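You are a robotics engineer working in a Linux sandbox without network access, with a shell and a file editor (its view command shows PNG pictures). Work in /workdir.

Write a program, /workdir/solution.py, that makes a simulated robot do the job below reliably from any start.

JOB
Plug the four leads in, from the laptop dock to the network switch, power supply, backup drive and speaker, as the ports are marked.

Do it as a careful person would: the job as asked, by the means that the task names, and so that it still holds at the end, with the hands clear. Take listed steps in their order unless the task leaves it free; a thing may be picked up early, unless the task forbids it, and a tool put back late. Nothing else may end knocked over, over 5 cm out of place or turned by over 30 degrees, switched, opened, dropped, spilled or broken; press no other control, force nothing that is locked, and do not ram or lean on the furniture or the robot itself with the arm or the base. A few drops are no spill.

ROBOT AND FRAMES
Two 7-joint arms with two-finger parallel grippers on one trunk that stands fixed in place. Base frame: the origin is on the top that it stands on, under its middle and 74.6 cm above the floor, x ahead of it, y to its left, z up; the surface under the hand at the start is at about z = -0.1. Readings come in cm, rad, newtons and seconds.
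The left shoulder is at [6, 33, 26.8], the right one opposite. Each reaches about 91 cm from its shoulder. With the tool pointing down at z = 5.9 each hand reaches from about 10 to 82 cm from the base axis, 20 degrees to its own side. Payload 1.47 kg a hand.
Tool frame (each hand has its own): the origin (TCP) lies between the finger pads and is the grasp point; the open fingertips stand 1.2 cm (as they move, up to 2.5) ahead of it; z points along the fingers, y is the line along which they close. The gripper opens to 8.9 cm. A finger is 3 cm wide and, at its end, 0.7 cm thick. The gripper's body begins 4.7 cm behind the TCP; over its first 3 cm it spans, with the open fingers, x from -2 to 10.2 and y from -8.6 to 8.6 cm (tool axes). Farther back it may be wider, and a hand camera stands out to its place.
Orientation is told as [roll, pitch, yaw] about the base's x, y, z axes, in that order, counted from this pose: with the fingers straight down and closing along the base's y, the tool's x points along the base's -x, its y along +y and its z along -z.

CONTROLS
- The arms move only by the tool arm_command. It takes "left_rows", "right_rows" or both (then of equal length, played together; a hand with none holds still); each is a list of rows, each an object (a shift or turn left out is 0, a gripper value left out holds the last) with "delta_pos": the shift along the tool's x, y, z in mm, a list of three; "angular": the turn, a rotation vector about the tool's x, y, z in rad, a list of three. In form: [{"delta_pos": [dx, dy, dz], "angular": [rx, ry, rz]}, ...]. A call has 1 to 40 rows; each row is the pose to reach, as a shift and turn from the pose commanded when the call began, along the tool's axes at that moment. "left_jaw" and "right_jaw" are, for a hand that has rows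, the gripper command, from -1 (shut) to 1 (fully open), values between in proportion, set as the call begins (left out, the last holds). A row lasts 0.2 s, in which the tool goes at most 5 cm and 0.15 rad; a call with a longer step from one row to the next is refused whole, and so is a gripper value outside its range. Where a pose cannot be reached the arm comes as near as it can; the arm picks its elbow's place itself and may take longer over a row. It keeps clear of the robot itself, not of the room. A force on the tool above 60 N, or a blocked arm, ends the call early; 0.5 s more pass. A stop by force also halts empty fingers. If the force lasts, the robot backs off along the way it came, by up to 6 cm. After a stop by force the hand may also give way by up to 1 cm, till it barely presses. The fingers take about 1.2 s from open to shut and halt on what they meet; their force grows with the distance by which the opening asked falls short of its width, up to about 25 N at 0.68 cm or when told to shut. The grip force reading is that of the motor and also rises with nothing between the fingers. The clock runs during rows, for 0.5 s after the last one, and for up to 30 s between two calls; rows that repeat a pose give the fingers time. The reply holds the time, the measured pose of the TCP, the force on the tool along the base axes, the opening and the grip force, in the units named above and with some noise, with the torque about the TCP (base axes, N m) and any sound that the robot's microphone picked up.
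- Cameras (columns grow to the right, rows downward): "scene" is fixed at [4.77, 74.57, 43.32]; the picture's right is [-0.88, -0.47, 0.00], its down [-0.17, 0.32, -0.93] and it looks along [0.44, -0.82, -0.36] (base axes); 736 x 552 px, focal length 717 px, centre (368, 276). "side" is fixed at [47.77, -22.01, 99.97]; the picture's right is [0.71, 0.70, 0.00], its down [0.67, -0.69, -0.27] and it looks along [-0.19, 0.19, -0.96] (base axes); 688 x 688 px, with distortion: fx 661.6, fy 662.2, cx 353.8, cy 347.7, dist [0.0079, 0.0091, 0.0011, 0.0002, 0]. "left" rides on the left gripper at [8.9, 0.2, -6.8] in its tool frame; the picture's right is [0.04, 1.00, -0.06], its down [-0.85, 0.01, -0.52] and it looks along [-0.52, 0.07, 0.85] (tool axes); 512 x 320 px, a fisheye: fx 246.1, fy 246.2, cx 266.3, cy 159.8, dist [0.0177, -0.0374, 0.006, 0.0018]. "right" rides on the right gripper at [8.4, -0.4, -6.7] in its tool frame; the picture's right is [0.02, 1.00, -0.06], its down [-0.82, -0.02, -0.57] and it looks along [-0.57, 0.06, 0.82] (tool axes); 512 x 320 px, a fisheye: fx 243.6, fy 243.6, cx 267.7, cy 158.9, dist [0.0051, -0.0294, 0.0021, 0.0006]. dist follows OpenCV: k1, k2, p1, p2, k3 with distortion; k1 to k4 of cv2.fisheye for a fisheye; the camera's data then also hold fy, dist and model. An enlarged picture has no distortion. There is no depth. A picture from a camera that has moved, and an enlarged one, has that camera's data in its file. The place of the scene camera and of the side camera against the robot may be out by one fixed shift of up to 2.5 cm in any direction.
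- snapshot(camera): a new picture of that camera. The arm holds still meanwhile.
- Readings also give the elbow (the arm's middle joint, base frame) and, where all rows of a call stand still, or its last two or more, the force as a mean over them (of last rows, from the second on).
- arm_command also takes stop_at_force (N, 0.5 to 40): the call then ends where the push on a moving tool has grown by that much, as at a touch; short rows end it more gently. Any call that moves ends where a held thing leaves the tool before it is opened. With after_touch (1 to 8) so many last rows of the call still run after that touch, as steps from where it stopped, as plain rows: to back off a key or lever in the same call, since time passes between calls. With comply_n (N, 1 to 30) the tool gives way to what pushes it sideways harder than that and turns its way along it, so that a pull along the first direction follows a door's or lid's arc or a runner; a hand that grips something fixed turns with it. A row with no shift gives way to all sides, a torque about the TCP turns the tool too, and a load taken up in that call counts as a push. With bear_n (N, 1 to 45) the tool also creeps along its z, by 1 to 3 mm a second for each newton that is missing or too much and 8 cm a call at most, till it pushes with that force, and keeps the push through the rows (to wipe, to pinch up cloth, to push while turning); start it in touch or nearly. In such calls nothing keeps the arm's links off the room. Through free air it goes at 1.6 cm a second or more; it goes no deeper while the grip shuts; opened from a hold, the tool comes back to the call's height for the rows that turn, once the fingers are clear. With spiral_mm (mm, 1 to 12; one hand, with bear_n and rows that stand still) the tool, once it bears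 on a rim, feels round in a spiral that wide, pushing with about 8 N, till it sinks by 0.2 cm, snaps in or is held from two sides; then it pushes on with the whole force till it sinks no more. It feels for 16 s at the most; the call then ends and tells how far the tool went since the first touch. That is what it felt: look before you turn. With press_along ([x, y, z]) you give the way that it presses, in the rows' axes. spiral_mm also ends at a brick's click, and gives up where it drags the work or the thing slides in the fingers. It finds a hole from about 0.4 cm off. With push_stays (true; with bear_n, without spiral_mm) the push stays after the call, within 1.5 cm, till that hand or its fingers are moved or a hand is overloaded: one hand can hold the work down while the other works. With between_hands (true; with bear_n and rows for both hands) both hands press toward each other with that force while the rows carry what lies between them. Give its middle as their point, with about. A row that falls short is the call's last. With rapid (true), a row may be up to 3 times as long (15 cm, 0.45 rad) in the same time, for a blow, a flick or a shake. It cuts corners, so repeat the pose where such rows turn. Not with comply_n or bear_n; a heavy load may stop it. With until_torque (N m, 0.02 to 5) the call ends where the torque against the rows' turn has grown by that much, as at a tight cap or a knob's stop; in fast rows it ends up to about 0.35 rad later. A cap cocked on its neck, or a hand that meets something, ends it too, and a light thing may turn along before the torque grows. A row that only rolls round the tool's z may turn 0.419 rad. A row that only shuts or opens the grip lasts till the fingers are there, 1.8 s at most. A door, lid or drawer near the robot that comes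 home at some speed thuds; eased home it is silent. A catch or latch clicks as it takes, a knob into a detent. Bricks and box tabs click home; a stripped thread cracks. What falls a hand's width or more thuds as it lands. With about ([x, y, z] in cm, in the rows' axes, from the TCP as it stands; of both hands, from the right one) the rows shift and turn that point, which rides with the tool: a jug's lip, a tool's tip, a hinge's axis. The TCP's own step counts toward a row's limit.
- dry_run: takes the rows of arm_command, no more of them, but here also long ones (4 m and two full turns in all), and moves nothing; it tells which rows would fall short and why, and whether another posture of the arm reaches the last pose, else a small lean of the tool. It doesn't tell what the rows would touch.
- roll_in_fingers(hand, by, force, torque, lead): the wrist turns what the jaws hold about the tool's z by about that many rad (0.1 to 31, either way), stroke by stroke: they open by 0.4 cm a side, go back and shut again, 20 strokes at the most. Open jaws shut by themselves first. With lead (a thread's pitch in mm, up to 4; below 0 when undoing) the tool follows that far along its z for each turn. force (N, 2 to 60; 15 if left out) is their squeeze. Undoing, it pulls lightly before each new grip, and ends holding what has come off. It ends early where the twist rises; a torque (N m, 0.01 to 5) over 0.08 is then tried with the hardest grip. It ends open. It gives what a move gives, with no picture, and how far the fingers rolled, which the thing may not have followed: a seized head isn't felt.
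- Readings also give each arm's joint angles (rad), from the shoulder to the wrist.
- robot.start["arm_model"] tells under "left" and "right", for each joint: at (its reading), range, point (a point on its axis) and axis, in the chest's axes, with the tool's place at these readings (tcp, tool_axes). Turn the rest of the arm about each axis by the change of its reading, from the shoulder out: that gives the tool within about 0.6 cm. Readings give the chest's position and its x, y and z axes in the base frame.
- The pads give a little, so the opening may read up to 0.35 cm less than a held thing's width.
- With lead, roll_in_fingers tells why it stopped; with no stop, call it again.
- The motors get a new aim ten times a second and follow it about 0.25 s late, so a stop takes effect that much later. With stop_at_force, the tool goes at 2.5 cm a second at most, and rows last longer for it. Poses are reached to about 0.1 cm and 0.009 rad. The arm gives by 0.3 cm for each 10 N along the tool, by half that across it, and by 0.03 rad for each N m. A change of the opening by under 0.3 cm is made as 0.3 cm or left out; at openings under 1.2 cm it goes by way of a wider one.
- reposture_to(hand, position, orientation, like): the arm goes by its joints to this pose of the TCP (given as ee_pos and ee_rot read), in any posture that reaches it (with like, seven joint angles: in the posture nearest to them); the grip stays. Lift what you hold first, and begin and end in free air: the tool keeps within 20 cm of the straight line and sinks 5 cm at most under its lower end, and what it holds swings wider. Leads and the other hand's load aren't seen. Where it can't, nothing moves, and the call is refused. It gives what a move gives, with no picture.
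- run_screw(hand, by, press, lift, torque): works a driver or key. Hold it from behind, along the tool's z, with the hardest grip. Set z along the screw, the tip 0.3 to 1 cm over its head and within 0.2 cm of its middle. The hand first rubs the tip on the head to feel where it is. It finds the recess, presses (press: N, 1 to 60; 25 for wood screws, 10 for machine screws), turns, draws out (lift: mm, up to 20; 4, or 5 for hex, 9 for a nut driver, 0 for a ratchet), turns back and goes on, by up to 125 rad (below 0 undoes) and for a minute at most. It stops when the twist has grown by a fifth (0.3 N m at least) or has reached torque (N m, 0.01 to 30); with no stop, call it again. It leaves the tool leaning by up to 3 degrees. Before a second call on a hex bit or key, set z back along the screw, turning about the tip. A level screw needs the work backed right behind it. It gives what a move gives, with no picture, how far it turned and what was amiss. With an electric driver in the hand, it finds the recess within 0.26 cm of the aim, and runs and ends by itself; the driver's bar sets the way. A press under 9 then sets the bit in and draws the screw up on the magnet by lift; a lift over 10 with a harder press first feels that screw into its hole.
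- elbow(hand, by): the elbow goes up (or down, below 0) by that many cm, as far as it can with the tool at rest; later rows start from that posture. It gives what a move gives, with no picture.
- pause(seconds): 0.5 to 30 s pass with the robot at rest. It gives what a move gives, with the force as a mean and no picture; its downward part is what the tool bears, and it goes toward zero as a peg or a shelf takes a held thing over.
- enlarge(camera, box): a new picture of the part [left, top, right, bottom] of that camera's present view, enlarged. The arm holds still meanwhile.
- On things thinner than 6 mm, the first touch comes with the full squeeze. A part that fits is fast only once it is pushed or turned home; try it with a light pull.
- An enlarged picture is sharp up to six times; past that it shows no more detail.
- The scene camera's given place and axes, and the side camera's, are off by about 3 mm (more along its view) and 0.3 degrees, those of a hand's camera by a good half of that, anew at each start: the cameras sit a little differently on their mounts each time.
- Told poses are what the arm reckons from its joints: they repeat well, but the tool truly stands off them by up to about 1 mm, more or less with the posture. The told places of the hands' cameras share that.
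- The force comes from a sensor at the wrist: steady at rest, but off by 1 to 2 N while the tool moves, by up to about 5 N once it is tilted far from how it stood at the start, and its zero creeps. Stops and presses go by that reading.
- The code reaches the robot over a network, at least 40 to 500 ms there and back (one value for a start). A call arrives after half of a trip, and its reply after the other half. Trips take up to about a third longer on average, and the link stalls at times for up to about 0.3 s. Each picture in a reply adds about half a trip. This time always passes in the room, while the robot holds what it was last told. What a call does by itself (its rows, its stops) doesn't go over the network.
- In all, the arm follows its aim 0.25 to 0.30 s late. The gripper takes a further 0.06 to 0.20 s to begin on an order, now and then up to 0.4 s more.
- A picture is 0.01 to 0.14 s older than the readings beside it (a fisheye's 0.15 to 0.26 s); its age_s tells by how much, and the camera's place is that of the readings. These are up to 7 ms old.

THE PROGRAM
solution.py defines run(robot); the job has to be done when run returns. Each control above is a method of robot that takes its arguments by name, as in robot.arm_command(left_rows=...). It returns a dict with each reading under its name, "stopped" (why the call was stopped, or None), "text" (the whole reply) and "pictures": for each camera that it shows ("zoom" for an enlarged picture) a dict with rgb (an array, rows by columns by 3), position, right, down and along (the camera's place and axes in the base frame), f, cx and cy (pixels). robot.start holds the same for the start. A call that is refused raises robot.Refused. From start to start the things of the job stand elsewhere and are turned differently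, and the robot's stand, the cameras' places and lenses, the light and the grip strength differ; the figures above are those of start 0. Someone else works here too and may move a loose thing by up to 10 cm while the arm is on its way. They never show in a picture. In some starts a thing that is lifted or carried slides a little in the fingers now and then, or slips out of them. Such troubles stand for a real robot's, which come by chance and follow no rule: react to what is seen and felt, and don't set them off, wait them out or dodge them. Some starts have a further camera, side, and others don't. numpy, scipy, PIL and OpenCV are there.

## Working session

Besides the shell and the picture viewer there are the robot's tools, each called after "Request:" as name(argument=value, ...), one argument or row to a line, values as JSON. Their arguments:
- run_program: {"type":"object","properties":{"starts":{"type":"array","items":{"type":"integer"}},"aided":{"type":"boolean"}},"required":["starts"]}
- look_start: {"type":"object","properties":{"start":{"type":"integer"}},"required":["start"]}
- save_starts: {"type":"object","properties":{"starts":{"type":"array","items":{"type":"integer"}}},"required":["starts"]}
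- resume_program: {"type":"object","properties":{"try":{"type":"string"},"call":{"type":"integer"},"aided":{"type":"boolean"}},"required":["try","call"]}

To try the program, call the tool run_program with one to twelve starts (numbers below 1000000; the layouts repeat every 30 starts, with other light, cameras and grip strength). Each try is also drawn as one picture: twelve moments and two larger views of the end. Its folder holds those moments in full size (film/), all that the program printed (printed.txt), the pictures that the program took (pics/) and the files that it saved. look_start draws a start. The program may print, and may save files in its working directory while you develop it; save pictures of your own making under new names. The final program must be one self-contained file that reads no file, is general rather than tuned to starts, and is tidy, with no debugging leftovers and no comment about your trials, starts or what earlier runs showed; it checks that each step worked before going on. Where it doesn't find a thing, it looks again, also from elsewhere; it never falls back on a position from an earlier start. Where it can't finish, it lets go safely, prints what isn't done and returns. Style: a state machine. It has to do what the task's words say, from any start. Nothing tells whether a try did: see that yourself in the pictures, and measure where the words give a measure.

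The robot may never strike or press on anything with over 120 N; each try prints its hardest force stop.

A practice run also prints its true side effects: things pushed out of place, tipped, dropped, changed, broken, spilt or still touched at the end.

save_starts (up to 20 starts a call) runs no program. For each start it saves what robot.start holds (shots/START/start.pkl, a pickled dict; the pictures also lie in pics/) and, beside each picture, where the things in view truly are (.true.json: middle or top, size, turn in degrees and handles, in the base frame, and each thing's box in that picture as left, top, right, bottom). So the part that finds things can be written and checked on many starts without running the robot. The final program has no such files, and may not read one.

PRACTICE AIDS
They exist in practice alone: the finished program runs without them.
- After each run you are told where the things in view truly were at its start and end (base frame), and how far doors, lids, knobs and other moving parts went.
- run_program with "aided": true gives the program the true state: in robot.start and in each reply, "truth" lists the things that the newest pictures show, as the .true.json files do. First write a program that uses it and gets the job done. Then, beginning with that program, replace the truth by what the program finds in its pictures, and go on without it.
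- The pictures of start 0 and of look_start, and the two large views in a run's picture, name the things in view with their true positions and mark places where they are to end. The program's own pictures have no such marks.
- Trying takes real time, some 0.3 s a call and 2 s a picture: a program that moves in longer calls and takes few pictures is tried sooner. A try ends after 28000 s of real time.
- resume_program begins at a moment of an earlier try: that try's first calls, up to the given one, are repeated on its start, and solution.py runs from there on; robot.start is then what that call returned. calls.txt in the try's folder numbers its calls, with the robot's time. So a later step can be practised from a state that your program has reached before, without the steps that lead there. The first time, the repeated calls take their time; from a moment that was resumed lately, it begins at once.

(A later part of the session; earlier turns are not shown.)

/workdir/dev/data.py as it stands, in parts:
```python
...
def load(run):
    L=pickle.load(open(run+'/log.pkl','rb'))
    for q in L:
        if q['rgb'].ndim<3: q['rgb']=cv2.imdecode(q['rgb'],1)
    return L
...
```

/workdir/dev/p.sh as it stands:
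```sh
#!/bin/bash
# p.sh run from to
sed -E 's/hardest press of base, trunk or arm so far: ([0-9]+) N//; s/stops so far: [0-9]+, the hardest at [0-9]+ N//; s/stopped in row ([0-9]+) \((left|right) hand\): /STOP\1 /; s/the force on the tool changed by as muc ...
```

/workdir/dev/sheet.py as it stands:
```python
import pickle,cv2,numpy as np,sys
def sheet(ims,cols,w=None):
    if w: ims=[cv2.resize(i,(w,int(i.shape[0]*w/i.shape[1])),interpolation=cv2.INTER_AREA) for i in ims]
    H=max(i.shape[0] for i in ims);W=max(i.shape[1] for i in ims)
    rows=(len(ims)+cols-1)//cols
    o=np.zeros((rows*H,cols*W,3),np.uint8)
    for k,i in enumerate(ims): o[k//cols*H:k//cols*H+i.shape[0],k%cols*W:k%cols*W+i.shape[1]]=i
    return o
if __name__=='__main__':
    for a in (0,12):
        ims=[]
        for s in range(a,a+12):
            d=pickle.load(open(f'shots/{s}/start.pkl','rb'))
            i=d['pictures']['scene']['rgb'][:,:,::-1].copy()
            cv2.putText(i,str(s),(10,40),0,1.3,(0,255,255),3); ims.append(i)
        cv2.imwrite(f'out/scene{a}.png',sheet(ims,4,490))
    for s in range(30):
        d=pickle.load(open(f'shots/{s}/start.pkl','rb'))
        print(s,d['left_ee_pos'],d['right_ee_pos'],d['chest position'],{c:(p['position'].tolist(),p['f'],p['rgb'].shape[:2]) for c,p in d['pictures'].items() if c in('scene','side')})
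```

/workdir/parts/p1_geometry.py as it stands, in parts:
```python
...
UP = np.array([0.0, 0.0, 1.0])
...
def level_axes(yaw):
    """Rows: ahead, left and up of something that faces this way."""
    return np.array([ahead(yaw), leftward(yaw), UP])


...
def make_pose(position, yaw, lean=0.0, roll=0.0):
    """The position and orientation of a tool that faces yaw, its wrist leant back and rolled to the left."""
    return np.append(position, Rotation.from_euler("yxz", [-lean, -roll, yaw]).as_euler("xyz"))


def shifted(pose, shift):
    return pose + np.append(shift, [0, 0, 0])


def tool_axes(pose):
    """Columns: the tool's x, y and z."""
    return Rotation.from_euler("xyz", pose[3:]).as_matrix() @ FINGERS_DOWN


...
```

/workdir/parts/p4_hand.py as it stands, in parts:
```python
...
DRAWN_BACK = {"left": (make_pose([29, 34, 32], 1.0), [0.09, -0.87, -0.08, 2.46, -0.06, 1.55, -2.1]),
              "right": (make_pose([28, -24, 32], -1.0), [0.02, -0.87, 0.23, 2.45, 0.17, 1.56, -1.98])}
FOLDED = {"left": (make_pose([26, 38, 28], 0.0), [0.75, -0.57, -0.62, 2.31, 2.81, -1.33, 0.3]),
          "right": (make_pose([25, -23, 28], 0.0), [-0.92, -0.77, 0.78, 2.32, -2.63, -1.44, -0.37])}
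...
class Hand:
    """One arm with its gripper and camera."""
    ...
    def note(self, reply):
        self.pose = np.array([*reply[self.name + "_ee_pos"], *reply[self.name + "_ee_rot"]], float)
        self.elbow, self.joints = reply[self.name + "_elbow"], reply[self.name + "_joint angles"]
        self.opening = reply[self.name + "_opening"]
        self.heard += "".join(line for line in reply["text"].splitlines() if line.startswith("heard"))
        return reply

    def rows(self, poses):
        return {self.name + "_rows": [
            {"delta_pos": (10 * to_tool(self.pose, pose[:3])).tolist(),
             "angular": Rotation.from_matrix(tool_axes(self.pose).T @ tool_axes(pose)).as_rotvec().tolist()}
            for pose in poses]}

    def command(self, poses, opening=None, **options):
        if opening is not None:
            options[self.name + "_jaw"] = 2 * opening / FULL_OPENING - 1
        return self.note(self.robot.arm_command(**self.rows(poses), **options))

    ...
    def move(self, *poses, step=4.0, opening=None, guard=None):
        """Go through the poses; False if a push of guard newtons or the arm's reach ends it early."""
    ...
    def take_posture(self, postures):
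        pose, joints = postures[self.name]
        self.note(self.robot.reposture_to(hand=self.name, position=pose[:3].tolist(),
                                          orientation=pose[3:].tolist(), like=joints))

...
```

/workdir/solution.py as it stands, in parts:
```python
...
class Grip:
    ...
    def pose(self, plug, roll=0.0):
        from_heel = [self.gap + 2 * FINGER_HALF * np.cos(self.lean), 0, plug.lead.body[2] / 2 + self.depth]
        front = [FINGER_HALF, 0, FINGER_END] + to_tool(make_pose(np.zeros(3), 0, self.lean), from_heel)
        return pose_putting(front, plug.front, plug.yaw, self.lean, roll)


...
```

```bash
cd /workdir && for r in 10; do echo "#### $r"; dev/p.sh 013_start$r | grep -A4 "== push_home" | cut -c1-200 | head -40; done; dev/p.sh 013_start8 249 253 | cut -c1-200
```

```text
#### 10
== push_home call 1047 t 498 pic 66 power laptop dock
 1048 l [-0.82 -0.02 0.12] [ 0. -0.01 -0.26] [-0.9 0.28 3. ] 1.2 {g3.5} STOP10 touch
 1049 l [-0.07 0.11 0.44] [-0.03 0.12 -0.29] [-0.94 -0.35 1.4 ] 1.2 {'bear_n': 15} went: [0.56, 0.0, 0.32] STOP5 it sank and bears again, or is held from two sides
 1050 l [-0.04 0.12 0.47] [-0.02 0.14 -0.3 ] [-10.49 -4.54 -5.5 ] 1.2 {'bear_n': 22} went: [0.03, 0.0, 0.02]
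 1051 l [-0.07 0.15 0.43] [-0.03 0.12 -0.3 ] [-1.59 -0.63 0.8 ] 1.2 {'bear_n': 30} went: [-0.02, 0.04, -0.04] STOP5 it sank and bears again, or is held from two sides
--
== push_home call 1072 t 570 pic 71 power power supply
 1073 l [-0.83 0.03 -0.03] [ 0.01 0. -0.26] [-0.74 -0.71 0.4 ] 1.15 {g3.5} STOP12 touch
 1074 l [-0.32 0. 0.24] [-0.01 0.04 -0.25] [-1.13 -0.4 0.6 ] 1.15 {'bear_n': 15} went: [0.48, -0.13, 0.25] STOP5 it sank and bears again, or is held from two sides
 1075 l [-0.07 0.14 0.49] [-0.02 0.13 -0.29] [-1.36 0.05 0.9 ] 1.15 {'bear_n': 22} went: [0.26, 0.08, 0.21] STOP5 it sank and bears again, or is held from two sides
 1076 l [0.04 0.16 0.56] [-0.02 0.17 -0.31] [-2.15 -0.47 0.5 ] 1.15 {'bear_n': 30} went: [0.11, 0.01, 0.09] STOP5 it sank and bears again, or is held from two sides
--
== push_home call 1381 t 1033 pic 198 power laptop dock
 1382 l [-0.68 0.01 0.02] [ 0. -0.01 -0.26] [-0.86 -1.05 -0.2 ] 1.15 {g3.5} STOP13 touch
 1383 l [-0.69 -0.02 -0.29] [ 0.02 0. -0.27] [-8.46 -4. 1. ] 1.15 {'bear_n': 15} went: [-0.01, -0.05, -0.32]
 1384 l [-0.68 -0.41 -0.26] [ 0. -0. -0.26] [-6.41 -1.18 2.2 ] 1.15 {'bear_n': 22} went: [-0.09, -0.37, 0.04]
 1385 l [-0.65 -0.47 -0.6 ] [ 0.01 0. -0.27] [-8.36 -3.97 0.9 ] 1.15 {'bear_n': 30} went: [-0.01, -0.07, -0.36]
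--
== push_home call 1444 t 1176 pic 220 power laptop dock
 1445 l [-0.7 -0.03 0.01] [-0. 0. -0.26] [-1.49 -1.02 -0.1 ] 1.15 {g3.5} STOP14 touch
 1446 l [-0.7 0.33 0.01] [ 0.02 0.01 -0.26] [-7.43 -0.83 -3. ] 1.15 {'bear_n': 15} went: [0.09, 0.33, -0.02]
 1447 l [-0.67 0.36 -0.39] [-0. 0.01 -0.27] [-7.27 -4.2 0.5 ] 1.15 {'bear_n': 22} went: [0.01, 0.03, -0.37]
 1448 l [-0.7 0.32 -0.71] [ 0.01 0. -0.27] [-9.08 -3.23 1.2 ] 1.15 {'bear_n': 30} went: [0.0, -0.03, -0.33]
--
== push_home call 1469 t 1266 pic 225 power laptop dock
 1470 l [-0.79 -0.04 0.13] [-0. -0.01 -0.26] [-1.5 -0.19 2.4 ] 1.15 {g3.5} STOP12 touch
 1471 l [-0.09 0.09 0.45] [-0.03 0.12 -0.29] [-1.86 -0.39 -0.3 ] 1.15 {'bear_n': 15} went: [0.62, -0.04, 0.33] STOP5 it sank and bears again, or is held from two sides
 1472 l [-0.06 0.09 0.48] [-0.02 0.14 -0.3 ] [-1.91 -0.61 -0.1 ] 1.15 {'bear_n': 22} went: [0.03, -0.01, 0.03] STOP5 it sank and bears again, or is held from two sides
 1473 l [-0.06 0.09 0.48] [-0.02 0.13 -0.3 ] [-1.61 -0.94 -0.5 ] 1.15 {'bear_n': 30} 
--
== push_home call 1623 t 1520 pic 287 drive laptop dock
 1624 r [-0.84 0.05 0.11] [ 0. 0. -0.26] [0.82 0.42 1.7 ] 1.73 {g3.5} E-11 J1.9,-0.9 STOP10 touch
 1625 r [-0.09 0.07 0.39] [-0.01 0.09 -0.26] [-0.19 -0.46 0.3 ] 1.68 {'bear_n': 15} E-11 J1.8,-1.1 went: [0.5, -0.11, 0.24] STOP5 it sank and bears again, or is held from two sides
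 1626 r [ 0.19 -0.02 0.56] [ 0.01 0.2 -0.25] [-1.7 -1.38 -0.6 ] 1.68 {'bear_n': 22} E-11 J1.8,-1.2 went: [0.25, -0.15, 0.15] STOP5 it sank and bears again, or is held from two sides
 1627 r [ 0.38 -0.04 0.59] [ 0.01 0.27 -0.23] [-0.7 -1.63 -0.4 ] 1.73 {'bear_n': 30} E-11 J1.7,-1.3 went: [0.17, -0.06, 0.04] STOP5 it sank and bears again, or is held from two sides
--
== push_home call 1647 t 1590 pic 291 drive backup drive
 1648 r [-0.81 0.01 -0.04] [-0. 0. -0.26] [ 0. 0. -0.4] 1.73 {g3.5} E-17 J2.3,-0.7 STOP12 touch
 1649 r [-0.2 0.04 0.36] [-0.01 0.09 -0.26] [-1.13 -0.4 0.2 ] 1.73 {'bear_n': 15} E-16 J2.2,-0.9 went: [0.58, -0.09, 0.36] STOP5 it sank and bears again, or is held from two sides
 1650 r [-0.02 -0.01 0.53] [ 0.01 0.15 -0.25] [-4.81 0.18 2.4 ] 1.68 {'bear_n': 22} E-16 J2.2,-1.0 went: [0.14, -0.11, 0.14] STOP5 it sank and bears again, or is held from two sides
 201 r [0.13 0.03 5.17] [ 0. 0.02 -0.05] [-0.39 -0.12 -0.2 ] 2.93  E-12 J2.0,-1.1
== check_seat call 201 t 344 pic 60 drive backup drive
 202 r [ 42.27 -17.03 10.53] [ 0. 0.11 -0.05] [-0.2 0. -0.4] 8.48  E-12 J1.9,-1.3 STOP3 the force on the tool passed its limit at 70 N (the readings are from after the stop)
 seat drive [0.03 0.17] 0.03 m0.44
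== find_plug call 203 t 345 pic 61
```

```bash
cd /workdir && cat > dev/exp_head.py <<'E'

np.set_printoptions(precision=2,suppress=True,linewidth=200)
class X:
    def __init__(s,robot,name,yaw=None):
        s.h=Hand.__new__(Hand); h=s.h; h.robot=robot; h.name=name; h.heard=''; h.note(robot.start); s.n=name
        s.p0=h.pose.copy(); s.yaw=h.pose[5] if yaw is None else yaw; s.A=level_axes(s.yaw); s.t0=robot.start['clock']
    def show(s,tag,o):
        ex=[l[:110] for l in o['text'].split('\n') if not l.startswith(('left','right','chest','clock','truth','hardest','stops so'))]
        print(tag,'t%.1f'%(o['clock']-s.t0),s.A@(s.h.pose-s.p0)[:3],np.round((s.h.pose-s.p0)[3:],3).tolist(),'F',s.A@o[s.n+'_wrist_force'],'T',s.A@o[s.n+'_wrist_torque'],s.h.opening,*ex)
    def bear(s,f,rows=5,**k):
        h=s.h; s.show('bear%g'%f,h.command([h.pose]*rows,bear_n=f,press_along=(s.A[0]@tool_axes(h.pose)).tolist(),**k))
E
cat > dev/exp.sh <<'E'
#!/bin/bash
cd /workdir; cat parts/p1_geometry.py parts/p4_hand.py dev/exp_head.py - > solution.py
E
chmod +x dev/exp.sh; dev/exp.sh <<'E'
def run(robot):
    x=X(robot,'left')
    for f in (15,22,30):
        x.bear(f,spiral_mm=3,about=[-2.9,0,1.85])
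        if 'snap' in x.h.heard: break
E
```

```text
(no output)
```

Request:
resume_program(
  try="013_start17",
  call=720,
  aided=true,
)

```text
start 17: the program ran to its end; ended at 386 s after 2 calls; force stops 0; side effects: dock power lead b is still touched; picture: runs/014_start17/film.png
truly, at the start (base frame, cm): network lead middle [19.2, 14.3, 0.2]; network plug middle [30.0, -1.4, 0.6], turned -113.0 degrees; network plug middle [34.9, 27.1, 0.6], turned -95.0 degrees; power lead middle [31.0, 17.4, 0.2]; power plug middle [28.8, 7.4, 0.5], turned -158.0 degrees; power plug middle [39.1, 14.4, 0.5], turned -130.0 degrees; drive lead middle [27.4, -15.5, 0.2]; drive plug middle [37.6, -8.5, 0.4], turned -71.0 degrees; drive plug middle [30.8, -21.9, 0.4], turned -97.0 degrees; sound lead middle [18.8, -30.3, 0.2]; sound plug middle [17.4, -7.5, 0.5], turned -17.0 degrees; sound plug middle [33.4, -40.1, 0.5], turned -66.0 degrees
truly, at the end (base frame, cm): network lead middle [28.3, 10.5, 1.0]; network plug middle [39.6, -5.5, 3.0], turned -95.0 degrees; network plug middle [42.0, 25.7, 3.0], turned -94.0 degrees; power lead middle [30.4, 14.1, 1.0]; power plug middle [28.3, 7.0, 0.5], turned -137.0 degrees; power plug middle [40.6, 11.3, 3.0], turned -94.0 degrees; drive lead middle [27.4, -15.5, 0.2]; drive plug middle [37.6, -8.5, 0.4], turned -71.0 degrees; drive plug middle [30.8, -21.9, 0.4], turned -97.0 degrees; sound lead middle [18.8, -30.3, 0.2]; sound plug middle [17.4, -7.5, 0.5], turned -17.0 degrees; sound plug middle [33.4, -40.1, 0.5], turned -66.0 degrees
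bear15 t16.7 [0.59 0.06 0.13] [-0.011, 0.046, -0.014] F [-1.18 -0.38  0.9 ] T [ 0.08 -0.1   0.01] 1.15 the left tool went since the first touch: [0.33, 0.05, 0.11] stopped in row 5 (left hand): it sank and bears again, or is held from two sides; the commanded pose is now th
bear22 t29.1 [1.02 0.05 0.14] [-0.005, 0.06, -0.019] F [-1.08 -0.37  0.1 ] T [ 0.1  -0.1   0.01] 1.15 the left tool went since the first touch: [0.45, -0.04, 0.01] heard: snap stopped in row 5 (left hand): it sank and bears again, or is held from two sides; the commanded pose is now th
```

```bash
cd /workdir && dev/exp.sh <<'E'
def run(robot):
    x=X(robot,'left')
    for f in (8,12,16,20,24,28,32):
        x.bear(f,about=[-2.9,0,1.85])
        if 'snap' in x.h.heard: break
E
```

```text
(no output)
```

Request:
resume_program(
  try="013_start17",
  call=720,
  aided=true,
)

```text
start 17: the program ran to its end; ended at 365 s after 5 calls; force stops 0; side effects: dock power lead b is still touched; picture: runs/015_start17/film.png
truly, at the start (base frame, cm): network lead middle [19.2, 14.3, 0.2]; network plug middle [30.0, -1.4, 0.6], turned -113.0 degrees; network plug middle [34.9, 27.1, 0.6], turned -95.0 degrees; power lead middle [31.0, 17.4, 0.2]; power plug middle [28.8, 7.4, 0.5], turned -158.0 degrees; power plug middle [39.1, 14.4, 0.5], turned -130.0 degrees; drive lead middle [27.4, -15.5, 0.2]; drive plug middle [37.6, -8.5, 0.4], turned -71.0 degrees; drive plug middle [30.8, -21.9, 0.4], turned -97.0 degrees; sound lead middle [18.8, -30.3, 0.2]; sound plug middle [17.4, -7.5, 0.5], turned -17.0 degrees; sound plug middle [33.4, -40.1, 0.5], turned -66.0 degrees
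truly, at the end (base frame, cm): network lead middle [28.3, 10.5, 1.0]; network plug middle [39.6, -5.5, 3.0], turned -95.0 degrees; network plug middle [42.0, 25.7, 3.0], turned -94.0 degrees; power lead middle [30.4, 14.1, 0.9]; power plug middle [28.3, 7.0, 0.5], turned -137.0 degrees; power plug middle [40.6, 11.2, 3.0], turned -94.0 degrees; drive lead middle [27.4, -15.5, 0.2]; drive plug middle [37.6, -8.5, 0.4], turned -71.0 degrees; drive plug middle [30.8, -21.9, 0.4], turned -97.0 degrees; sound lead middle [18.8, -30.3, 0.2]; sound plug middle [17.4, -7.5, 0.5], turned -17.0 degrees; sound plug middle [33.4, -40.1, 0.5], turned -66.0 degrees
bear8 t1.7 [ 0.27 -0.01  0.02] [0.003, 0.006, 0.0] F [-7.99  2.46  5.4 ] T [ 0.14 -0.14  0.09] 1.15
bear12 t3.4 [ 0.36 -0.03  0.02] [0.005, 0.01, 0.0] F [-12.12   2.78   6.1 ] T [ 0.17 -0.06  0.1 ] 1.15
bear16 t5.0 [ 0.47 -0.03  0.01] [0.005, 0.015, -0.002] F [-14.9    2.49   6.5 ] T [0.16 0.03 0.09] 1.15
bear20 t6.7 [ 0.52 -0.    0.05] [0.003, 0.02, -0.003] F [-19.69   3.57   8.  ] T [0.16 0.08 0.11] 1.15
bear24 t8.4 [ 0.95 -0.01  0.05] [0.003, 0.02, -0.007] F [-22.7    3.67   8.7 ] T [0.17 0.03 0.07] 1.15 heard: snap
```

```bash
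cd /workdir && for r in 8 0 17 10; do echo "#### $r"; dev/p.sh 013_start$r | grep "^ gauge" | sed -E 's/array//; s/np.float64//' | awk '!s[$2]++ || NR>100' | cut -c1-100 | head -8;  dev/p.sh 013_start$r | grep "^ touch" | tail -1; dev/p.sh 013_start$r | grep -A3 "^ desk"; done; python - <<'E'
import json
for s in (8,0,17,10):
    import glob
    f=glob.glob(f'/workdir/shots/{s}/pics/*scene*.true.json')+glob.glob(f'/workdir/shots/{s}/*scene*.true.json')
    d=json.load(open(f[0]))
    d=d if isinstance(d,list) else d.get('things',d)
    print(s,[(t['name'][:5],t.get('middle',[0,0,0])[2],t['size']) for t in d if 'plug' in t['name']][:4])
E
```

```text
#### 8
 gauge ('network', ([0.1 , 2.33, 2.79]), 0.99)
 gauge ('power', ([0.15, 6.7 , 2.9 ]), 0.96)
 gauge ('drive', ([ 0.17, -6.59, 3.01]), 0.97)
 gauge ('sound', ([ 0.15, -2.16, 3.02]), 0.96)
 touch [-0.2 -0.6 -0.58 -0.58 -0.59 -0.58 -0.61 -0.57 -0.57 -0.58 -0.6 -0.6 -0.62]
 desk -0.3296080083966575 -0.05253497709164691 [44.33 1.33 -0.33] [[ -0.07 0.06 0.01 0.04 0.01 0.04 0.05 0.05]
 [ 2.45 33.58 6.44 19. -6.63 -19.01 -2.26 -33.44]
 [ 2.9 2.9 2.9 2.9 2.9 2.9 2.9 2.9 ]
 [ 0.97 0.97 0.94 0.91 0.95 0.97 0.93 0.9 ]]
#### 0
 gauge ('power', ([0.13, 6.66, 2.97]), 0.95)
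 gauge ('drive', ([ 0.09, -6.51, 2.99]), 0.97)
 gauge ('sound', ([ 0.13, -2.1 , 2.92]), 0.96)
 touch [-0.06 -0.03 -0.04 -0.04 -0.03 -0.07 -0.02]
 desk 0.12377487128465381 0.22623840818995714 [48.37 1.25 0.12] [[ -0.02 0.07 0.05 0.08 -0.02 0.15 -0.01 0.04]
 [ 2.17 33.54 6.58 19.02 -6.56 -18.93 -2.2 -33.35]
 [ 2.9 2.9 2.9 2.9 2.9 2.9 2.9 2.9 ]
 [ 0.96 0.97 0.95 0.95 0.96 0.95 0.95 0.86]]
#### 17
 gauge ('network', ([0.08, 2.34, 2.81]), 0.98)
 gauge ('power', ([ 0.2 , 19.07, 2.95]), 0.93)
 gauge
 gauge ('drive', ([ 0.1 , -6.52, 2.97]), 0.96)
 gauge ('sound', ([ 0.14, -2.09, 2.98]), 0.91)
 touch [0.05 0.03 0.05 0.05 0.07 0.06 0.03 0.02 0.02 0.05 0.04 0.04 0.04 0.03 0.06 0.04 0.05 0.04 0.05 0.04 0.04 0.04 0.04 0.05 0.03]
 desk 0.32004069360344056 -0.07188804340324988 [40.39 -7.9 0.32] [[ 0.01 -0.08 0.08 0.07 -0.04 0.02 -0.05 -0.03]
 [ 2.29 33.34 6.65 19.13 -6.62 -18.87 -2.31 -33.31]
 [ 2.9 2.9 2.9 2.9 2.9 2.9 2.9 2.9 ]
 [ 0.96 0.95 0.91 0.93 0.97 0.98 0.93 0.77]]
#### 10
 gauge ('power', ([0.16, 6.69, 2.95]), 0.91)
 gauge
 gauge ('drive', ([ 0.03, -6.57, 3.02]), 0.96)
 gauge ('sound', ([ 0.09, -2.16, 3.01]), 0.94)
 touch [-0.76 -0.75 -0.71 -0.75 -0.76 -0.76 -0.73 -0.77 -0.73 -0.75 -0.73 -0.75 -0.74 -0.72 -0.75 -0.73 -0.74 -0.76 -0.75 -0.76 -0.74 -0.75 -0.71 -0.72 -0.73 -0.71 -0.71 -0.73 -0.72 -0.71 -0.73 -0.71 -0.74
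 desk -0.5722084519810164 -0.2589232763317932 [42.91 -2.06 -0.57] [[ 0.03 -0.12 0.12 0.07 -0.15 -0.01 -0.01 -0.01]
 [ 2.39 33.15 6.73 19. -6.87 -19.01 -2.25 -33.42]
 [ 2.9 2.9 2.9 2.9 2.9 2.9 2.9 2.9 ]
 [ 0.93 0.92 0.89 0.93 0.93 0.97 0.89 0.91]]
8 [('netwo', 0, [1.5, 1.3, 5.0]), ('netwo', 0, [1.5, 1.3, 5.0]), ('power', 0, [1.2, 1.2, 4.8]), ('power', 0, [1.2, 1.2, 4.8])]
0 [('netwo', 0, [1.5, 1.3, 5.0]), ('netwo', 0, [1.5, 1.3, 5.0]), ('power', 0, [1.2, 1.2, 4.8]), ('power', 0, [1.2, 1.2, 4.8])]
17 [('netwo', 0, [1.5, 1.3, 5.0]), ('netwo', 0, [1.5, 1.3, 5.0]), ('power', 0, [1.2, 1.2, 4.8]), ('power', 0, [1.2, 1.2, 4.8])]
10 [('netwo', 0, [1.5, 1.3, 5.0]), ('netwo', 0, [1.5, 1.3, 5.0]), ('power', 0, [1.2, 1.2, 4.8]), ('power', 0, [1.2, 1.2, 4.8])]
```

```bash
cd /workdir && for r in 17 0 10; do echo "### $r"; dev/p.sh 013_start$r | grep -B6 -A6 -m1 "^ dry" | cut -c1-220; dev/p.sh 013_start$r | grep "^ dry" | sed -E 's/[0-9.]+//g' | sort | uniq -c | sort -rn | head -4; done
```

```text
### 17
== find_plug call 70 t 115 pic 23
 71 l [30.52 3.53 24.92] [ 0. 0. -0.07] [-0.2 0.3 0. ] 8.88  
 pic | 23 | p [38.68 14.12] -0.68 m0.87 | p [28.7 7.5] -1.18 m0.86
 pic | 24 | p [38.91 14.37] -0.72 m0.87
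 pic | 25 | p [28.64 7.49] -1.20 m0.92
== gauge_port call 74 t 118 pic 26 power laptop dock
 dry right hand would fall short: row 1, 2, 3, 4 (row 1: the arm would meet the other arm; short by 28.2 cm and 0.96 rad; another posture of the arm reaches the last pose)
 dry left hand would fall short: row 3, 4 (row 3: joint 1 at its end (1 is at the shoulder); short by 6.5 cm and 0.401 rad; another posture of the arm reaches the last pose)
== free_plug call 76 t 118 pic 26 power laptop dock
 77 l [30.23 11.02 23.21] [-0. -0. -0.07] [-0.2 0.1 0.2] 8.88  
 pic | 26 | p [28.63 7.58] -1.20 m0.88 | p [38.63 14.15] -0.71 m0.81
 dry left hand would fall short: row 3, 4 (row 3: joint 1 at its end (1 is at the shoulder); short by 1.2 cm and 0.105 rad; another posture of the arm reaches the last pose)
 dry right hand would fall short: row 1, 2, 3, 4 (row 1: the arm would meet the other arm; short by 20.7 cm and 0.698 rad; no clear posture reaches the last pose from here; it
    237  dry right hand would fall short: row , , ,  (row : the arm would meet the other arm; short by  cm and  rad; another posture of the arm reaches the last pose)
    143  dry left hand would fall short: row ,  (row : joint ,  at its end ( is at the shoulder); short by  cm and  rad; another posture of the arm reaches the last pose
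    134  dry left hand would fall short: row ,  (row : joint  at its end ( is at the shoulder); short by  cm and  rad; another posture of the arm reaches the last pose)
     51  dry right hand would fall short: row , , ,  (row : the arm would meet the other arm; short by  cm and  rad; no clear posture reaches the last pose from here; it
### 0
 [ 0.96 0.97 0.95 0.95 0.96 0.95 0.95 0.86]]
== find_plug call 28 t 34 pic 16
 29 l [36.29 4.55 24.81] [0. 0.01 0.22] [ 0.1 0.4 -0.3] 8.9  
 pic | 16 | n [36.47 -0.73] -0.21 m0.98
 pic | 17 | n [36.53 -0.66] -0.20 m0.97
== gauge_port call 31 t 40 pic 18 network laptop dock
 dry left hand would fall short: row 1, 2, 3, 4 (row 1: joint 1 at its end (1 is at the shoulder); short by 8.4 cm and 0.262 rad; another posture of the arm reaches the last p
 dry right hand would fall short: row 1, 2, 3, 4 (row 1: the arm would meet the other arm; short by 20.4 cm and 0.14 rad; no clear posture reaches the last pose from here; it 
== free_plug call 33 t 40 pic 18 network laptop dock
 34 l [25.94 38.06 28.1 ] [ 0. -0. 0.] [ 0. 0.3 -0.5] 8.9  
 35 r [34.91 1.17 23.39] [0. 0.01 0.22] [ 0.2 -0.5 0.1] 8.9  E-10 J1.5,-1.5
 pic | 18 | n [36.42 -0.74] -0.19 m0.97
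 dry left hand would fall short: row 1, 2, 3, 4 (row 1: the arm would meet the other arm; short by 23.7 cm and 0.105 rad; no clear posture reaches the last pose from here; it 
    246  dry right hand would fall short: row , , ,  (row : the arm would meet the other arm; short by  cm and  rad; another posture of the arm reaches the last pose)
    228  dry left hand would fall short: row , , ,  (row : joint  at its end ( is at the shoulder); short by  cm and  rad; another posture of the arm reaches the last 
    150  dry left hand would fall short: row , , ,  (row : joint  at its end ( is at the shoulder); short by  cm and  rad; another posture of the arm reaches the last p
    148  dry right hand would fall short: row , , ,  (row : the arm would meet the other arm; short by  cm and  rad; no clear posture reaches the last pose from here; it
### 10
 [ 0.93 0.92 0.89 0.93 0.93 0.97 0.89 0.91]]
== find_plug call 24 t 31 pic 13
 25 l [34.41 6.62 24.03] [ 0. -0. -0.26] [0.1 0. 0.1] 8.88  
 pic | 13 | n [29.42 9.44] 0.07 m0.95
 pic | 14 | n [29.46 9.47] 0.07 m0.94
== gauge_port call 27 t 35 pic 15 network laptop dock
 dry left hand would fall short: row 3, 4 (row 3: joint 1 at its end (1 is at the shoulder); short by 4.0 cm and 0.07 rad; another posture of the arm reaches the last pose)
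 dry right hand would fall short: row 1, 2, 3, 4 (row 1: the arm would meet the other arm; short by 27.2 cm and 0.052 rad; another posture of the arm reaches the last pose)
== free_plug call 29 t 35 pic 15 network laptop dock
 30 l [28.62 8.17 22.43] [-0. 0. -0.26] [-0.3 -0.4 0.5] 8.88  
 pic | 15 | n [29.28 9.46] 0.06 m0.92
 33 l [27.99 9.34 5.94] [-0. 0. 0.06] [0.1 0. 0.4] 2.76  
 34 l [28. 9.33 5.96] [-0. -0. 0.06] [0. 0. 0.5] 2.76  
    406  dry left hand would fall short: row ,  (row : joint  at its end ( is at the shoulder); short by  cm and  rad; another posture of the arm reaches the last pose)
    221  dry right hand would fall short: row , , ,  (row : the arm would meet the other arm; short by  cm and  rad; no clear posture reaches the last pose from here; it
    215  dry right hand would fall short: row , , ,  (row : the arm would meet the other arm; short by  cm and  rad; another posture of the arm reaches the last pose)
     29  dry left hand would fall short: row  (row : joint  at its end ( is at the shoulder); short by  cm and  rad; another posture of the arm reaches the last pose)
```

```bash
cd /workdir && cat dev/base.py dev/lib.py dev/data.py dev/truth.py dev/show.py
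```

```text
import numpy as np, cv2, pickle, time, os
from scipy.spatial.transform import Rotation as Rot
R0=np.diag([-1.,1.,-1.])
def tool_R(yaw=0,pitch=0,roll=0): return Rot.from_euler('xyz',[roll,pitch,yaw]).as_matrix()@R0
class Bot:
    def __init__(s,robot):
        s.r=robot; s.last=robot.start; s.n=0; s.log=[]
    def pose(s,h):
        r=s.last[h+'_ee_rot']
        return np.array(s.last[h+'_ee_pos'],float),tool_R(r[2],r[1],r[0])
    def call(s,name,**k):
        t=time.time()
        o=getattr(s.r,name)(**k)
        if 'left_ee_pos' in o: s.last=o
        s.dt=time.time()-t
        return o
    def move(s,h,p,R=None,jaw=None,step=3.0,hold=1,**k):
        p0,Ra=s.pose(h)
        if R is None: R=Ra
        d=Ra.T@(np.array(p,float)-p0); w=Rot.from_matrix(Ra.T@R).as_rotvec()
        n=int(max(1,np.ceil(np.linalg.norm(d)/step),np.ceil(np.linalg.norm(w)/0.12)))
        rows=[{'delta_pos':(d*10*min(i,n)/n).tolist(),'angular':(w*min(i,n)/n).tolist()} for i in range(1,n+1+hold)]
        a={h+'_rows':rows}
        if jaw is not None: a[h+'_jaw']=jaw
        return s.call('arm_command',**a,**k)
    def snap(s,c,tag=''):
        o=s.call('snapshot',camera=c); p=o['pictures'][c]; s.keep(p,c,tag); return p
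    def zoom(s,c,box,tag=''):
        o=s.call('enlarge',camera=c,box=box); p=o['pictures']['zoom']; s.keep(p,c,tag); return p
    def keep(s,p,c,tag):
        q=dict(p); q['cam']=c; q['tag']=tag
        if c in('left','right'): q['tool']=s.pose(c)
        s.log.append(q)
    def save(s): pickle.dump(s.log,open('log.pkl','wb'))
def cam_R(p): return np.array([p['right'],p['down'],p['along']],float)
def project(p,X):
    c=(np.asarray(X,float)-p['position'])@cam_R(p).T
    u=c[...,:2]/c[...,2:]
    if p.get('model')=='fisheye':
        r=np.linalg.norm(c[...,:2],axis=-1,keepdims=True)+1e-12; t=np.arctan2(r,c[...,2:]); k=p['dist']
        u=c[...,:2]/r*t*(1+k[0]*t**2+k[1]*t**4+k[2]*t**6+k[3]*t**8)
    return u*p['f']+[p['cx'],p['cy']]
def ray(p,uv):
    uv=np.asarray(uv,float)
    d=np.concatenate([(uv-[p['cx'],p['cy']])/p['f'],np.ones(uv.shape[:-1]+(1,))],-1)@cam_R(p)
    return d/np.linalg.norm(d,axis=-1,keepdims=True)
def onz(p,uv,z):
    d=ray(p,uv); return p['position']+d*((z-p['position'][2])/d[...,2:])
def live_cam(b,h):
    st=b.r.start; p=st['pictures'][h]; r=st[h+'_ee_rot']; Ra=tool_R(r[2],r[1],r[0]); p1,R=b.pose(h)
    q={k:v for k,v in p.items() if k!='rgb'}; D=R@Ra.T
    q['position']=p1+D@(p['position']-np.array(st[h+'_ee_pos']))
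    for k in('right','down','along'): q[k]=D@p[k]
    return q
def look(b,h,X,half,tag=''):
    u=project(live_cam(b,h),X); u=np.clip(u,half,[512-half,320-half])
    return b.zoom(h,[int(u[0]-half),int(u[1]-half),int(u[0]+half),int(u[1]+half)],tag)
from scipy.optimize import least_squares
def turn(axis,a): return cv2.Rodrigues(np.asarray(axis,float)*a)[0]
class Arm:
    def __init__(s,start,h):
        m=start['arm_model'][h]; s.h=h
        s.at=np.array(m['at']); s.lim=np.array(m['range']); c=np.array(start['chest position'])
        s.pt=np.array(m['point'])+c; s.ax=np.array(m['axis']); s.tcp=np.array(m['tcp'])+c; s.R=np.array(m['tool_axes']).T
    def fk(s,q):
        R=np.eye(3);t=np.zeros(3);P=[];A=[]
        for p,a,d in zip(s.pt,s.ax,q-s.at):
            P.append(R@p+t);A.append(R@a); R=R@turn(a,d); t=P[-1]-R@p
        return R@s.tcp+t,R@s.R,np.array(P),np.array(A)
    def ik(s,p,R,side,m7=.3):
        lo,hi=(s.lim+[.12,-.12]).T
        lo[6],hi[6]=(-.6,s.lim[6,1]-m7) if side>0 else (s.lim[6,0]+m7,.6)
        az=np.arctan2(p[1]-s.pt[0,1],p[0]-s.pt[0,0]); lat=np.array([-np.sin(az),np.cos(az),0])
        def f(q):
            t,Q,P,A=s.fk(q); return np.r_[(t-p)*20,cv2.Rodrigues(Q@R.T)[0].ravel()*400,(P[3]-P[0])@lat*.1,q[2]*.3]
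        def J(q):
            t,Q,P,A=s.fk(q); e=np.cross(A,P[3]-P)@lat*.1; e[3:]=0
            return np.vstack([np.cross(A,t-P).T*20,A.T*400,e,np.eye(7)[2]*.3])
        r=least_squares(f,[az*s.ax[0,2],.1,0,2.2,0,.8,2.4*side],J,bounds=(lo,hi),max_nfev=60)
        return r.x,np.linalg.norm(r.fun[:6])/20,s.fk(r.x)[2][3]
def brief(o,h,tag=''):
    ex=[l for l in o['text'].split('\n') if not l.startswith(('left','right','chest','clock'))]
    print(tag,*[o[h+'_'+k] for k in ('ee_pos','ee_rot','wrist_force','opening','elbow')],o[h+'_joint angles'][6],o['clock'],[e[:60] for e in ex])
def rpy(R): return Rot.from_matrix(R@R0).as_euler('xyz').tolist()
def repost(b,h,p,R,side):
    q,e,el=Arm(b.model,h).ik(np.array(p,float),R,side)
    return b.call('reposture_to',hand=h,position=[float(v) for v in p],orientation=rpy(R),like=q.tolist())
import glob,sys
sys.path.insert(0,'/workdir/dev')
for _f in sorted(glob.glob('/workdir/parts/p*.py')): exec(compile(open(_f).read(),_f,'exec'))
import data,time,pickle
from sheet import sheet
np.set_printoptions(precision=2,suppress=True,linewidth=200)
import pickle,glob,cv2,re
def load(run):
    L=pickle.load(open(run+'/log.pkl','rb'))
    for q in L:
        if q['rgb'].ndim<3: q['rgb']=cv2.imdecode(q['rgb'],1)
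    return L
def runs(a,b): return [r for r in sorted(glob.glob('/workdir/runs/*_start*')) if a<=int(r.split('/')[-1].split('_')[0])<=b and glob.glob(r+'/log.pkl')]
import json,glob
def truth(s):
    o={}
    for f in glob.glob(f'/workdir/shots/{s}/pics/*.true.json'):
        for t in json.load(open(f))['things']:
            o[(t['name'],tuple(t['centre']))]=t
    return [o[k] for k in sorted(o)]
if __name__=='__main__':
    for s in range(30):
        T=truth(s)
        print(s,' | '.join(f"{t['name'][:1]} {t['centre'][0]:.0f},{t['centre'][1]:.0f},{t['centre'][2]} y{t.get('yaw'):.0f}"+(f" t{t.get('tilt')}" if t.get('tilt')!=90 else '') for t in T if 'plug' in t['name']))
    print({(t['name'],tuple(t.get('size',()))) for s in range(30) for t in truth(s)})
import sys,pickle,cv2,numpy as np
sys.path.insert(0,'/workdir/dev')
from sheet import sheet
run=sys.argv[1]; import data,glob; L=data.load(glob.glob(f'/workdir/runs/{run}*')[0])
idx=eval(sys.argv[2]); cols=int(sys.argv[3]); w=int(sys.argv[4]) if len(sys.argv)>4 else None
g=float(sys.argv[5]) if len(sys.argv)>5 else 1
ims=[]
for k in idx:
    i=L[k]['rgb'][:,:,::-1].copy(); i=(255*(i/255.)**g).astype(np.uint8); cv2.putText(i,f"{k} {L[k]['tag']}",(5,22),0,0.7,(0,255,255),2); ims.append(i)
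cv2.imwrite('/workdir/out/show.png',sheet(ims,cols,w))
```

```bash
cd /workdir && python - <<'E'
import pickle,numpy as np
np.set_printoptions(precision=2,suppress=True,linewidth=200)
s=pickle.load(open('shots/0/start.pkl','rb'))
for h in('left','right'):
    m=s['arm_model'][h]
    print(h); print(np.c_[m['at'],m['range'],m['point'],m['axis']]); print(m['tcp'])
E
python dev/truth.py | cut -c1-220 | head -30
```

```text
left
[[ 0.83 -3.05  3.05  6.   33.    0.    0.    0.   -1.  ]
 [-0.35 -2.02  2.06  6.   33.    0.    0.74  0.67  0.  ]
 [-0.2  -3.05  3.05 -0.81 40.48 27.5   0.23 -0.26 -0.94]
 [ 2.12 -0.05  3.16  3.21 37.61 29.28  0.6   0.8  -0.07]
 [-0.07 -3.05  3.05 31.3  16.54 29.78 -0.77  0.6   0.21]
 [ 1.36 -1.66  3.11 31.3  16.54 29.78  0.61  0.79  0.  ]
 [-2.48 -3.05  3.05 37.31 11.89 20.08  0.   -0.    1.  ]]
[37.3, 11.89, 5.1]
right
[[  1.03  -3.05   3.05   6.   -33.     0.     0.     0.     1.  ]
 [ -0.47  -2.02   2.06   6.   -33.     0.    -0.85   0.52   0.  ]
 [ -0.38  -3.05   3.05  -0.87 -44.31  26.14  -0.23  -0.39   0.89]
 [  2.18  -0.05   3.16   3.06 -41.61  28.34  -0.62   0.77   0.17]
 [ -0.17  -3.05   3.05  30.49 -19.76  30.06   0.75   0.64  -0.17]
 [  1.4   -1.66   3.11  30.49 -19.76  30.06  -0.65   0.76  -0.  ]
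 [ -2.43  -3.05   3.05  36.25 -14.8   20.36   0.     0.    -1.  ]]
[36.26, -14.79, 5.38]
0 d 44,-18,0.4 y-44 | d 49,-12,0.4 y-109 | n 30,26,0.5 y-94 | n 37,-1,0.5 y-101 | p 37,5,0.5 y-30 | p 40,14,0.5 y-64 | s 32,-7,0.5 y-36 | s 49,-29,0.5 y-17
1 d 30,-25,0.5 y-55 | d 36,-15,0.5 y-136 | n 35,27,0.6 y-47 | n 42,2,0.6 y-73 | p 30,7,0.6 y-108 | p 42,16,0.6 y-93 | s 41,-8,0.6 y-141 | s 42,-35,0.6 y-98
2 d 41,-14,0.2 y-139 | d 44,-21,0.2 y-93 | n 42,0,0.4 y-92 | n 43,32,0.4 y-92 | p 33,6,0.3 y-109 | p 34,13,0.3 y-70 | s 43,-30,0.3 y-50 | s 45,4,0.3 y-91
3 d 34,-13,0.1 y-79 | d 44,-27,0.1 y-111 | n 33,29,0.2 y-119 | n 39,4,0.2 y-59 | p 31,14,0.2 y-83 | p 37,-1,0.2 y-114 t88 | s 26,-8,0.2 y-36 | s 49,-32,0.2 y4
4 d 41,-25,-0.1 y-137 | d 42,-10,-0.1 y-168 | n 35,35,0.0 y-109 | n 42,5,0.0 y-67 | p 33,12,0.0 y-153 | p 40,23,0.0 y-154 | s 27,-26,0.0 y-107 | s 31,5,0.0 y-107 t87
5 d 40,-18,-0.2 y-115 | d 48,-10,-0.2 y-88 | n 36,41,-0.1 y-101 | n 37,10,-0.1 y-92 | p 39,18,-0.1 y-101 | p 46,29,-0.1 y-71 | s 43,-1,-0.1 y-83 | s 44,-22,-0.1 y-82
6 d 30,-12,0.1 y-113 | d 34,-21,0.1 y-31 | n 20,26,0.3 y-61 | n 28,0,0.3 y-81 | p 40,-1,0.2 y-93 | p 41,11,0.2 y-101 | s 33,-4,0.2 y-33 | s 40,-41,0.2 y-98
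7 d 41,-19,-0.3 y-112 | d 42,-8,-0.3 y-99 | n 39,11,-0.1 y-127 t88 | n 41,45,-0.2 y-91 | p 36,26,-0.2 y-59 | p 40,15,-0.2 y-69 | s 39,-28,-0.2 y-97 | s 44,0,-0.2 y-166
8 d 34,-19,-0.2 y-90 | d 36,-8,-0.2 y-93 | n 30,3,0.0 y-109 | n 36,32,0.0 y-105 | p 31,19,-0.1 y-48 | p 32,12,-0.1 y-8 | s 35,-1,-0.1 y-69 | s 38,-33,-0.1 y-87
9 d 37,-2,0.2 y-92 | d 38,-17,0.2 y-64 | n 25,10,0.3 y-99 | n 48,40,0.3 y-79 | p 44,30,0.3 y-51 | p 46,16,0.3 y-88 | s 36,-32,0.3 y-96 | s 40,3,0.3 y-71
10 d 28,-25,-0.4 y-84 | d 29,-7,-0.4 y-48 | n 30,10,-0.2 y-86 | n 49,27,-0.2 y-167 | p 38,10,-0.3 y-124 | p 42,20,-0.3 y-145 | s 28,3,-0.3 y-91 | s 31,-35,-0.3 y-135
11 d 34,-17,-0.3 y-91 | d 38,-8,-0.3 y-92 | n 33,3,-0.1 y-138 | n 37,32,-0.1 y-155 | p 34,11,-0.2 y-83 | p 36,14,-0.2 y-150 | s 30,-38,-0.2 y-125 | s 34,-6,-0.2 y-92
12 d 40,-1,0.3 y-109 | d 43,9,0.3 y-107 | n 24,23,0.5 y-67 | n 38,56,0.5 y-98 | p 31,28,0.4 y-88 | p 33,38,0.4 y-117 | s 38,-12,0.4 y-48 | s 42,28,0.4 y-49
13 d 36,-4,0.2 y-121 | d 38,-15,0.2 y-109 | n 24,13,0.3 y-168 | n 40,33,0.3 y-123 | p 49,15,0.3 y-148 | p 52,26,0.3 y-106 | s 28,-25,0.3 y-68 | s 37,1,0.3 y-120
14 d 28,-13,0.0 y-133 | d 31,-4,0.0 y-172 | n 35,32,0.1 y-38 | n 42,1,0.1 y-79 | p 43,22,0.1 y-57 | p 43,7,0.1 y-123 | s 24,-24,0.1 y-120 | s 36,-1,0.1 y-95 t88
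15 d 41,-4,-0.1 y-43 | d 42,-23,-0.1 y-71 | n 28,5,0.0 y-100 | n 47,35,0.0 y-90 | p 51,14,0.0 y-127 | p 51,27,0.0 y-105 | s 34,4,0.0 y-71 | s 37,-31,0.0 y-113
16 d 36,-9,-0.4 y-55 | d 37,-16,-0.4 y-29 | n 33,9,-0.3 y-66 | n 36,39,-0.3 y-136 | p 34,17,-0.3 y-57 | p 36,3,-0.3 y-81 | s 35,0,-0.3 y-108 | s 38,-34,-0.3 y-106
17 d 31,-22,0.4 y-97 | d 38,-8,0.4 y-71 | n 30,-1,0.6 y-113 | n 35,27,0.6 y-95 | p 29,7,0.5 y-158 | p 39,14,0.5 y-130 | s 17,-8,0.5 y-17 | s 33,-40,0.5 y-66
18 d 37,-21,-0.1 y-81 | d 42,-8,-0.1 y-99 | n 43,13,0.0 y-100 | n 43,45,0.0 y-61 | p 34,7,0.0 y-107 | p 36,22,0.0 y-99 | s 32,-32,0.0 y-99 | s 42,0,0.0 y-63
19 d 37,-14,0.3 y-46 | d 39,-5,0.3 y-60 | n 34,30,0.5 y-97 | n 41,6,0.5 y-72 | p 27,15,0.4 y-59 | p 37,19,0.4 y-108 | s 30,-1,0.4 y-84 | s 33,-31,0.4 y-84
20 d 33,-20,0.0 y-117 | d 36,-9,0.0 y-112 | n 32,36,0.1 y-57 | n 41,2,0.1 y-46 | p 31,7,0.1 y-94 | p 36,19,0.1 y-109 | s 39,-3,0.1 y-95 | s 42,-34,0.1 y-91
21 d 40,-11,0.1 y-100 | d 42,2,0.1 y-100 | n 37,7,0.3 y-61 | n 42,34,0.3 y-47 | p 39,17,0.2 y-158 | p 48,25,0.2 y-124 | s 36,-5,0.3 y-128 t88 | s 45,-28,0.2 y-61
22 d 32,-21,0.3 y-149 | d 40,-12,0.3 y-154 | n 47,24,0.5 y-65 | n 60,-4,0.5 y-63 | p 41,13,0.5 y-123 t88 | p 46,4,0.4 y-120 | s 42,-27,0.4 y-68 | s 43,-1,0.4 y-147
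23 d 28,-4,0.1 y-30 | d 36,-17,0.1 y-124 | n 34,26,0.2 y-112 | n 41,-2,0.2 y-91 | p 29,6,0.2 y-142 | p 39,12,0.2 y-102 | s 38,-12,0.2 y-146 | s 44,-38,0.2 y-141
24 d 30,-17,0.1 y-145 t89 | d 42,-5,0.1 y-92 | n 32,2,0.3 y-52 | n 46,31,0.3 y-137 | p 38,20,0.2 y-101 | p 42,7,0.2 y-120 | s 45,-29,0.2 y-112 | s 46,1,0.2 y-97
25 d 46,-19,0.3 y-83 | d 53,-25,0.3 y-62 | n 19,24,0.5 y-59 | n 37,-10,0.5 y-53 | p 35,21,0.4 y-69 | p 38,8,0.4 y-26 | s 45,-7,0.4 y-87 | s 51,-37,0.4 y-88
26 d 37,4,0.0 y-118 | d 45,-6,0.0 y-89 | n 30,51,0.1 y-119 | n 38,19,0.1 y-118 | p 35,38,0.1 y-95 | p 38,29,0.1 y-82 | s 38,-20,0.1 y-55 | s 40,10,0.1 y-102
27 d 41,-2,0.2 y-22 | d 43,-18,0.2 y-16 | n 33,40,0.3 y-124 | n 42,5,0.3 y-88 | p 36,25,0.3 y-86 | p 42,13,0.3 y-116 | s 35,-5,0.3 y-61 | s 41,-33,0.3 y-100
28 d 32,-17,0.4 y-72 | d 33,-7,0.4 y-101 | n 26,-2,0.7 y-138 t84 | n 46,26,0.5 y-86 | p 37,8,0.5 y-126 | p 46,19,0.5 y-122 | s 28,4,0.5 y-88 t89 | s 36,-25,0.5 y-84
29 d 32,-4,0.0 y-106 | d 35,8,0.0 y-106 | n 32,-1,0.1 y-125 t88 | n 34,33,0.1 y-87 | p 39,15,0.1 y-114 | p 44,27,0.1 y-114 | s 29,-23,0.1 y-115 | s 42,5,0.1 y-115
```

```bash
cd /workdir && dev/exp.sh <<'E'
import re
def run(robot):
    H=[Hand(robot,n) for n in('left','right')]
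    DRAWN_BACK['left']=(make_pose([29, 34, 32], 1.0), [-2.6, 0.87, 2.7, 2.46, -0.3, 1.55, -2.1])
    FOLDED['left']=(make_pose([26, 38, 28], 0.0), [-2.39, 0.57, 2.52, 2.31, 2.81, -1.33, 0.3])
    for P in (DRAWN_BACK,FOLDED):
        for h in H:
            h.take_posture(P); print(h.name,h.joints,h.elbow)
    for h in H:
        print(h.name)
        for x in (17,25,35,45,60):
            s=''
            for y in (range(56,-25,-10) if h.name=='left' else range(24,-50,-10)):
                for yaw in(-1.9,0,1.9):
                    p=make_pose([x,y,2.5],yaw)
                    t=robot.dry_run(**h.rows([shifted(p,9*UP),p]))['text']
                    m=re.search(r'joint (\d)',t)
                    s+='.' if 'short' not in t else m.group(1) if m else 'O' if 'other arm' in t else 'm' if 'meet' in t else 'x'
                s+=' '
            print(x,s)
    h=H[0]
    for p in [(30,5,24,0),(28,-8,20,0),(50,-5,22,1),(25,10,20,-1),(45,50,22,0),(20,25,20,1),(50,30,22,-1),(25,50,22,0),(36,0,20,0),(26,38,28,0)]:
        print(p,h.move(make_pose(p[:3],p[3])),h.joints,h.elbow)
E
```

```text
(no output)
```

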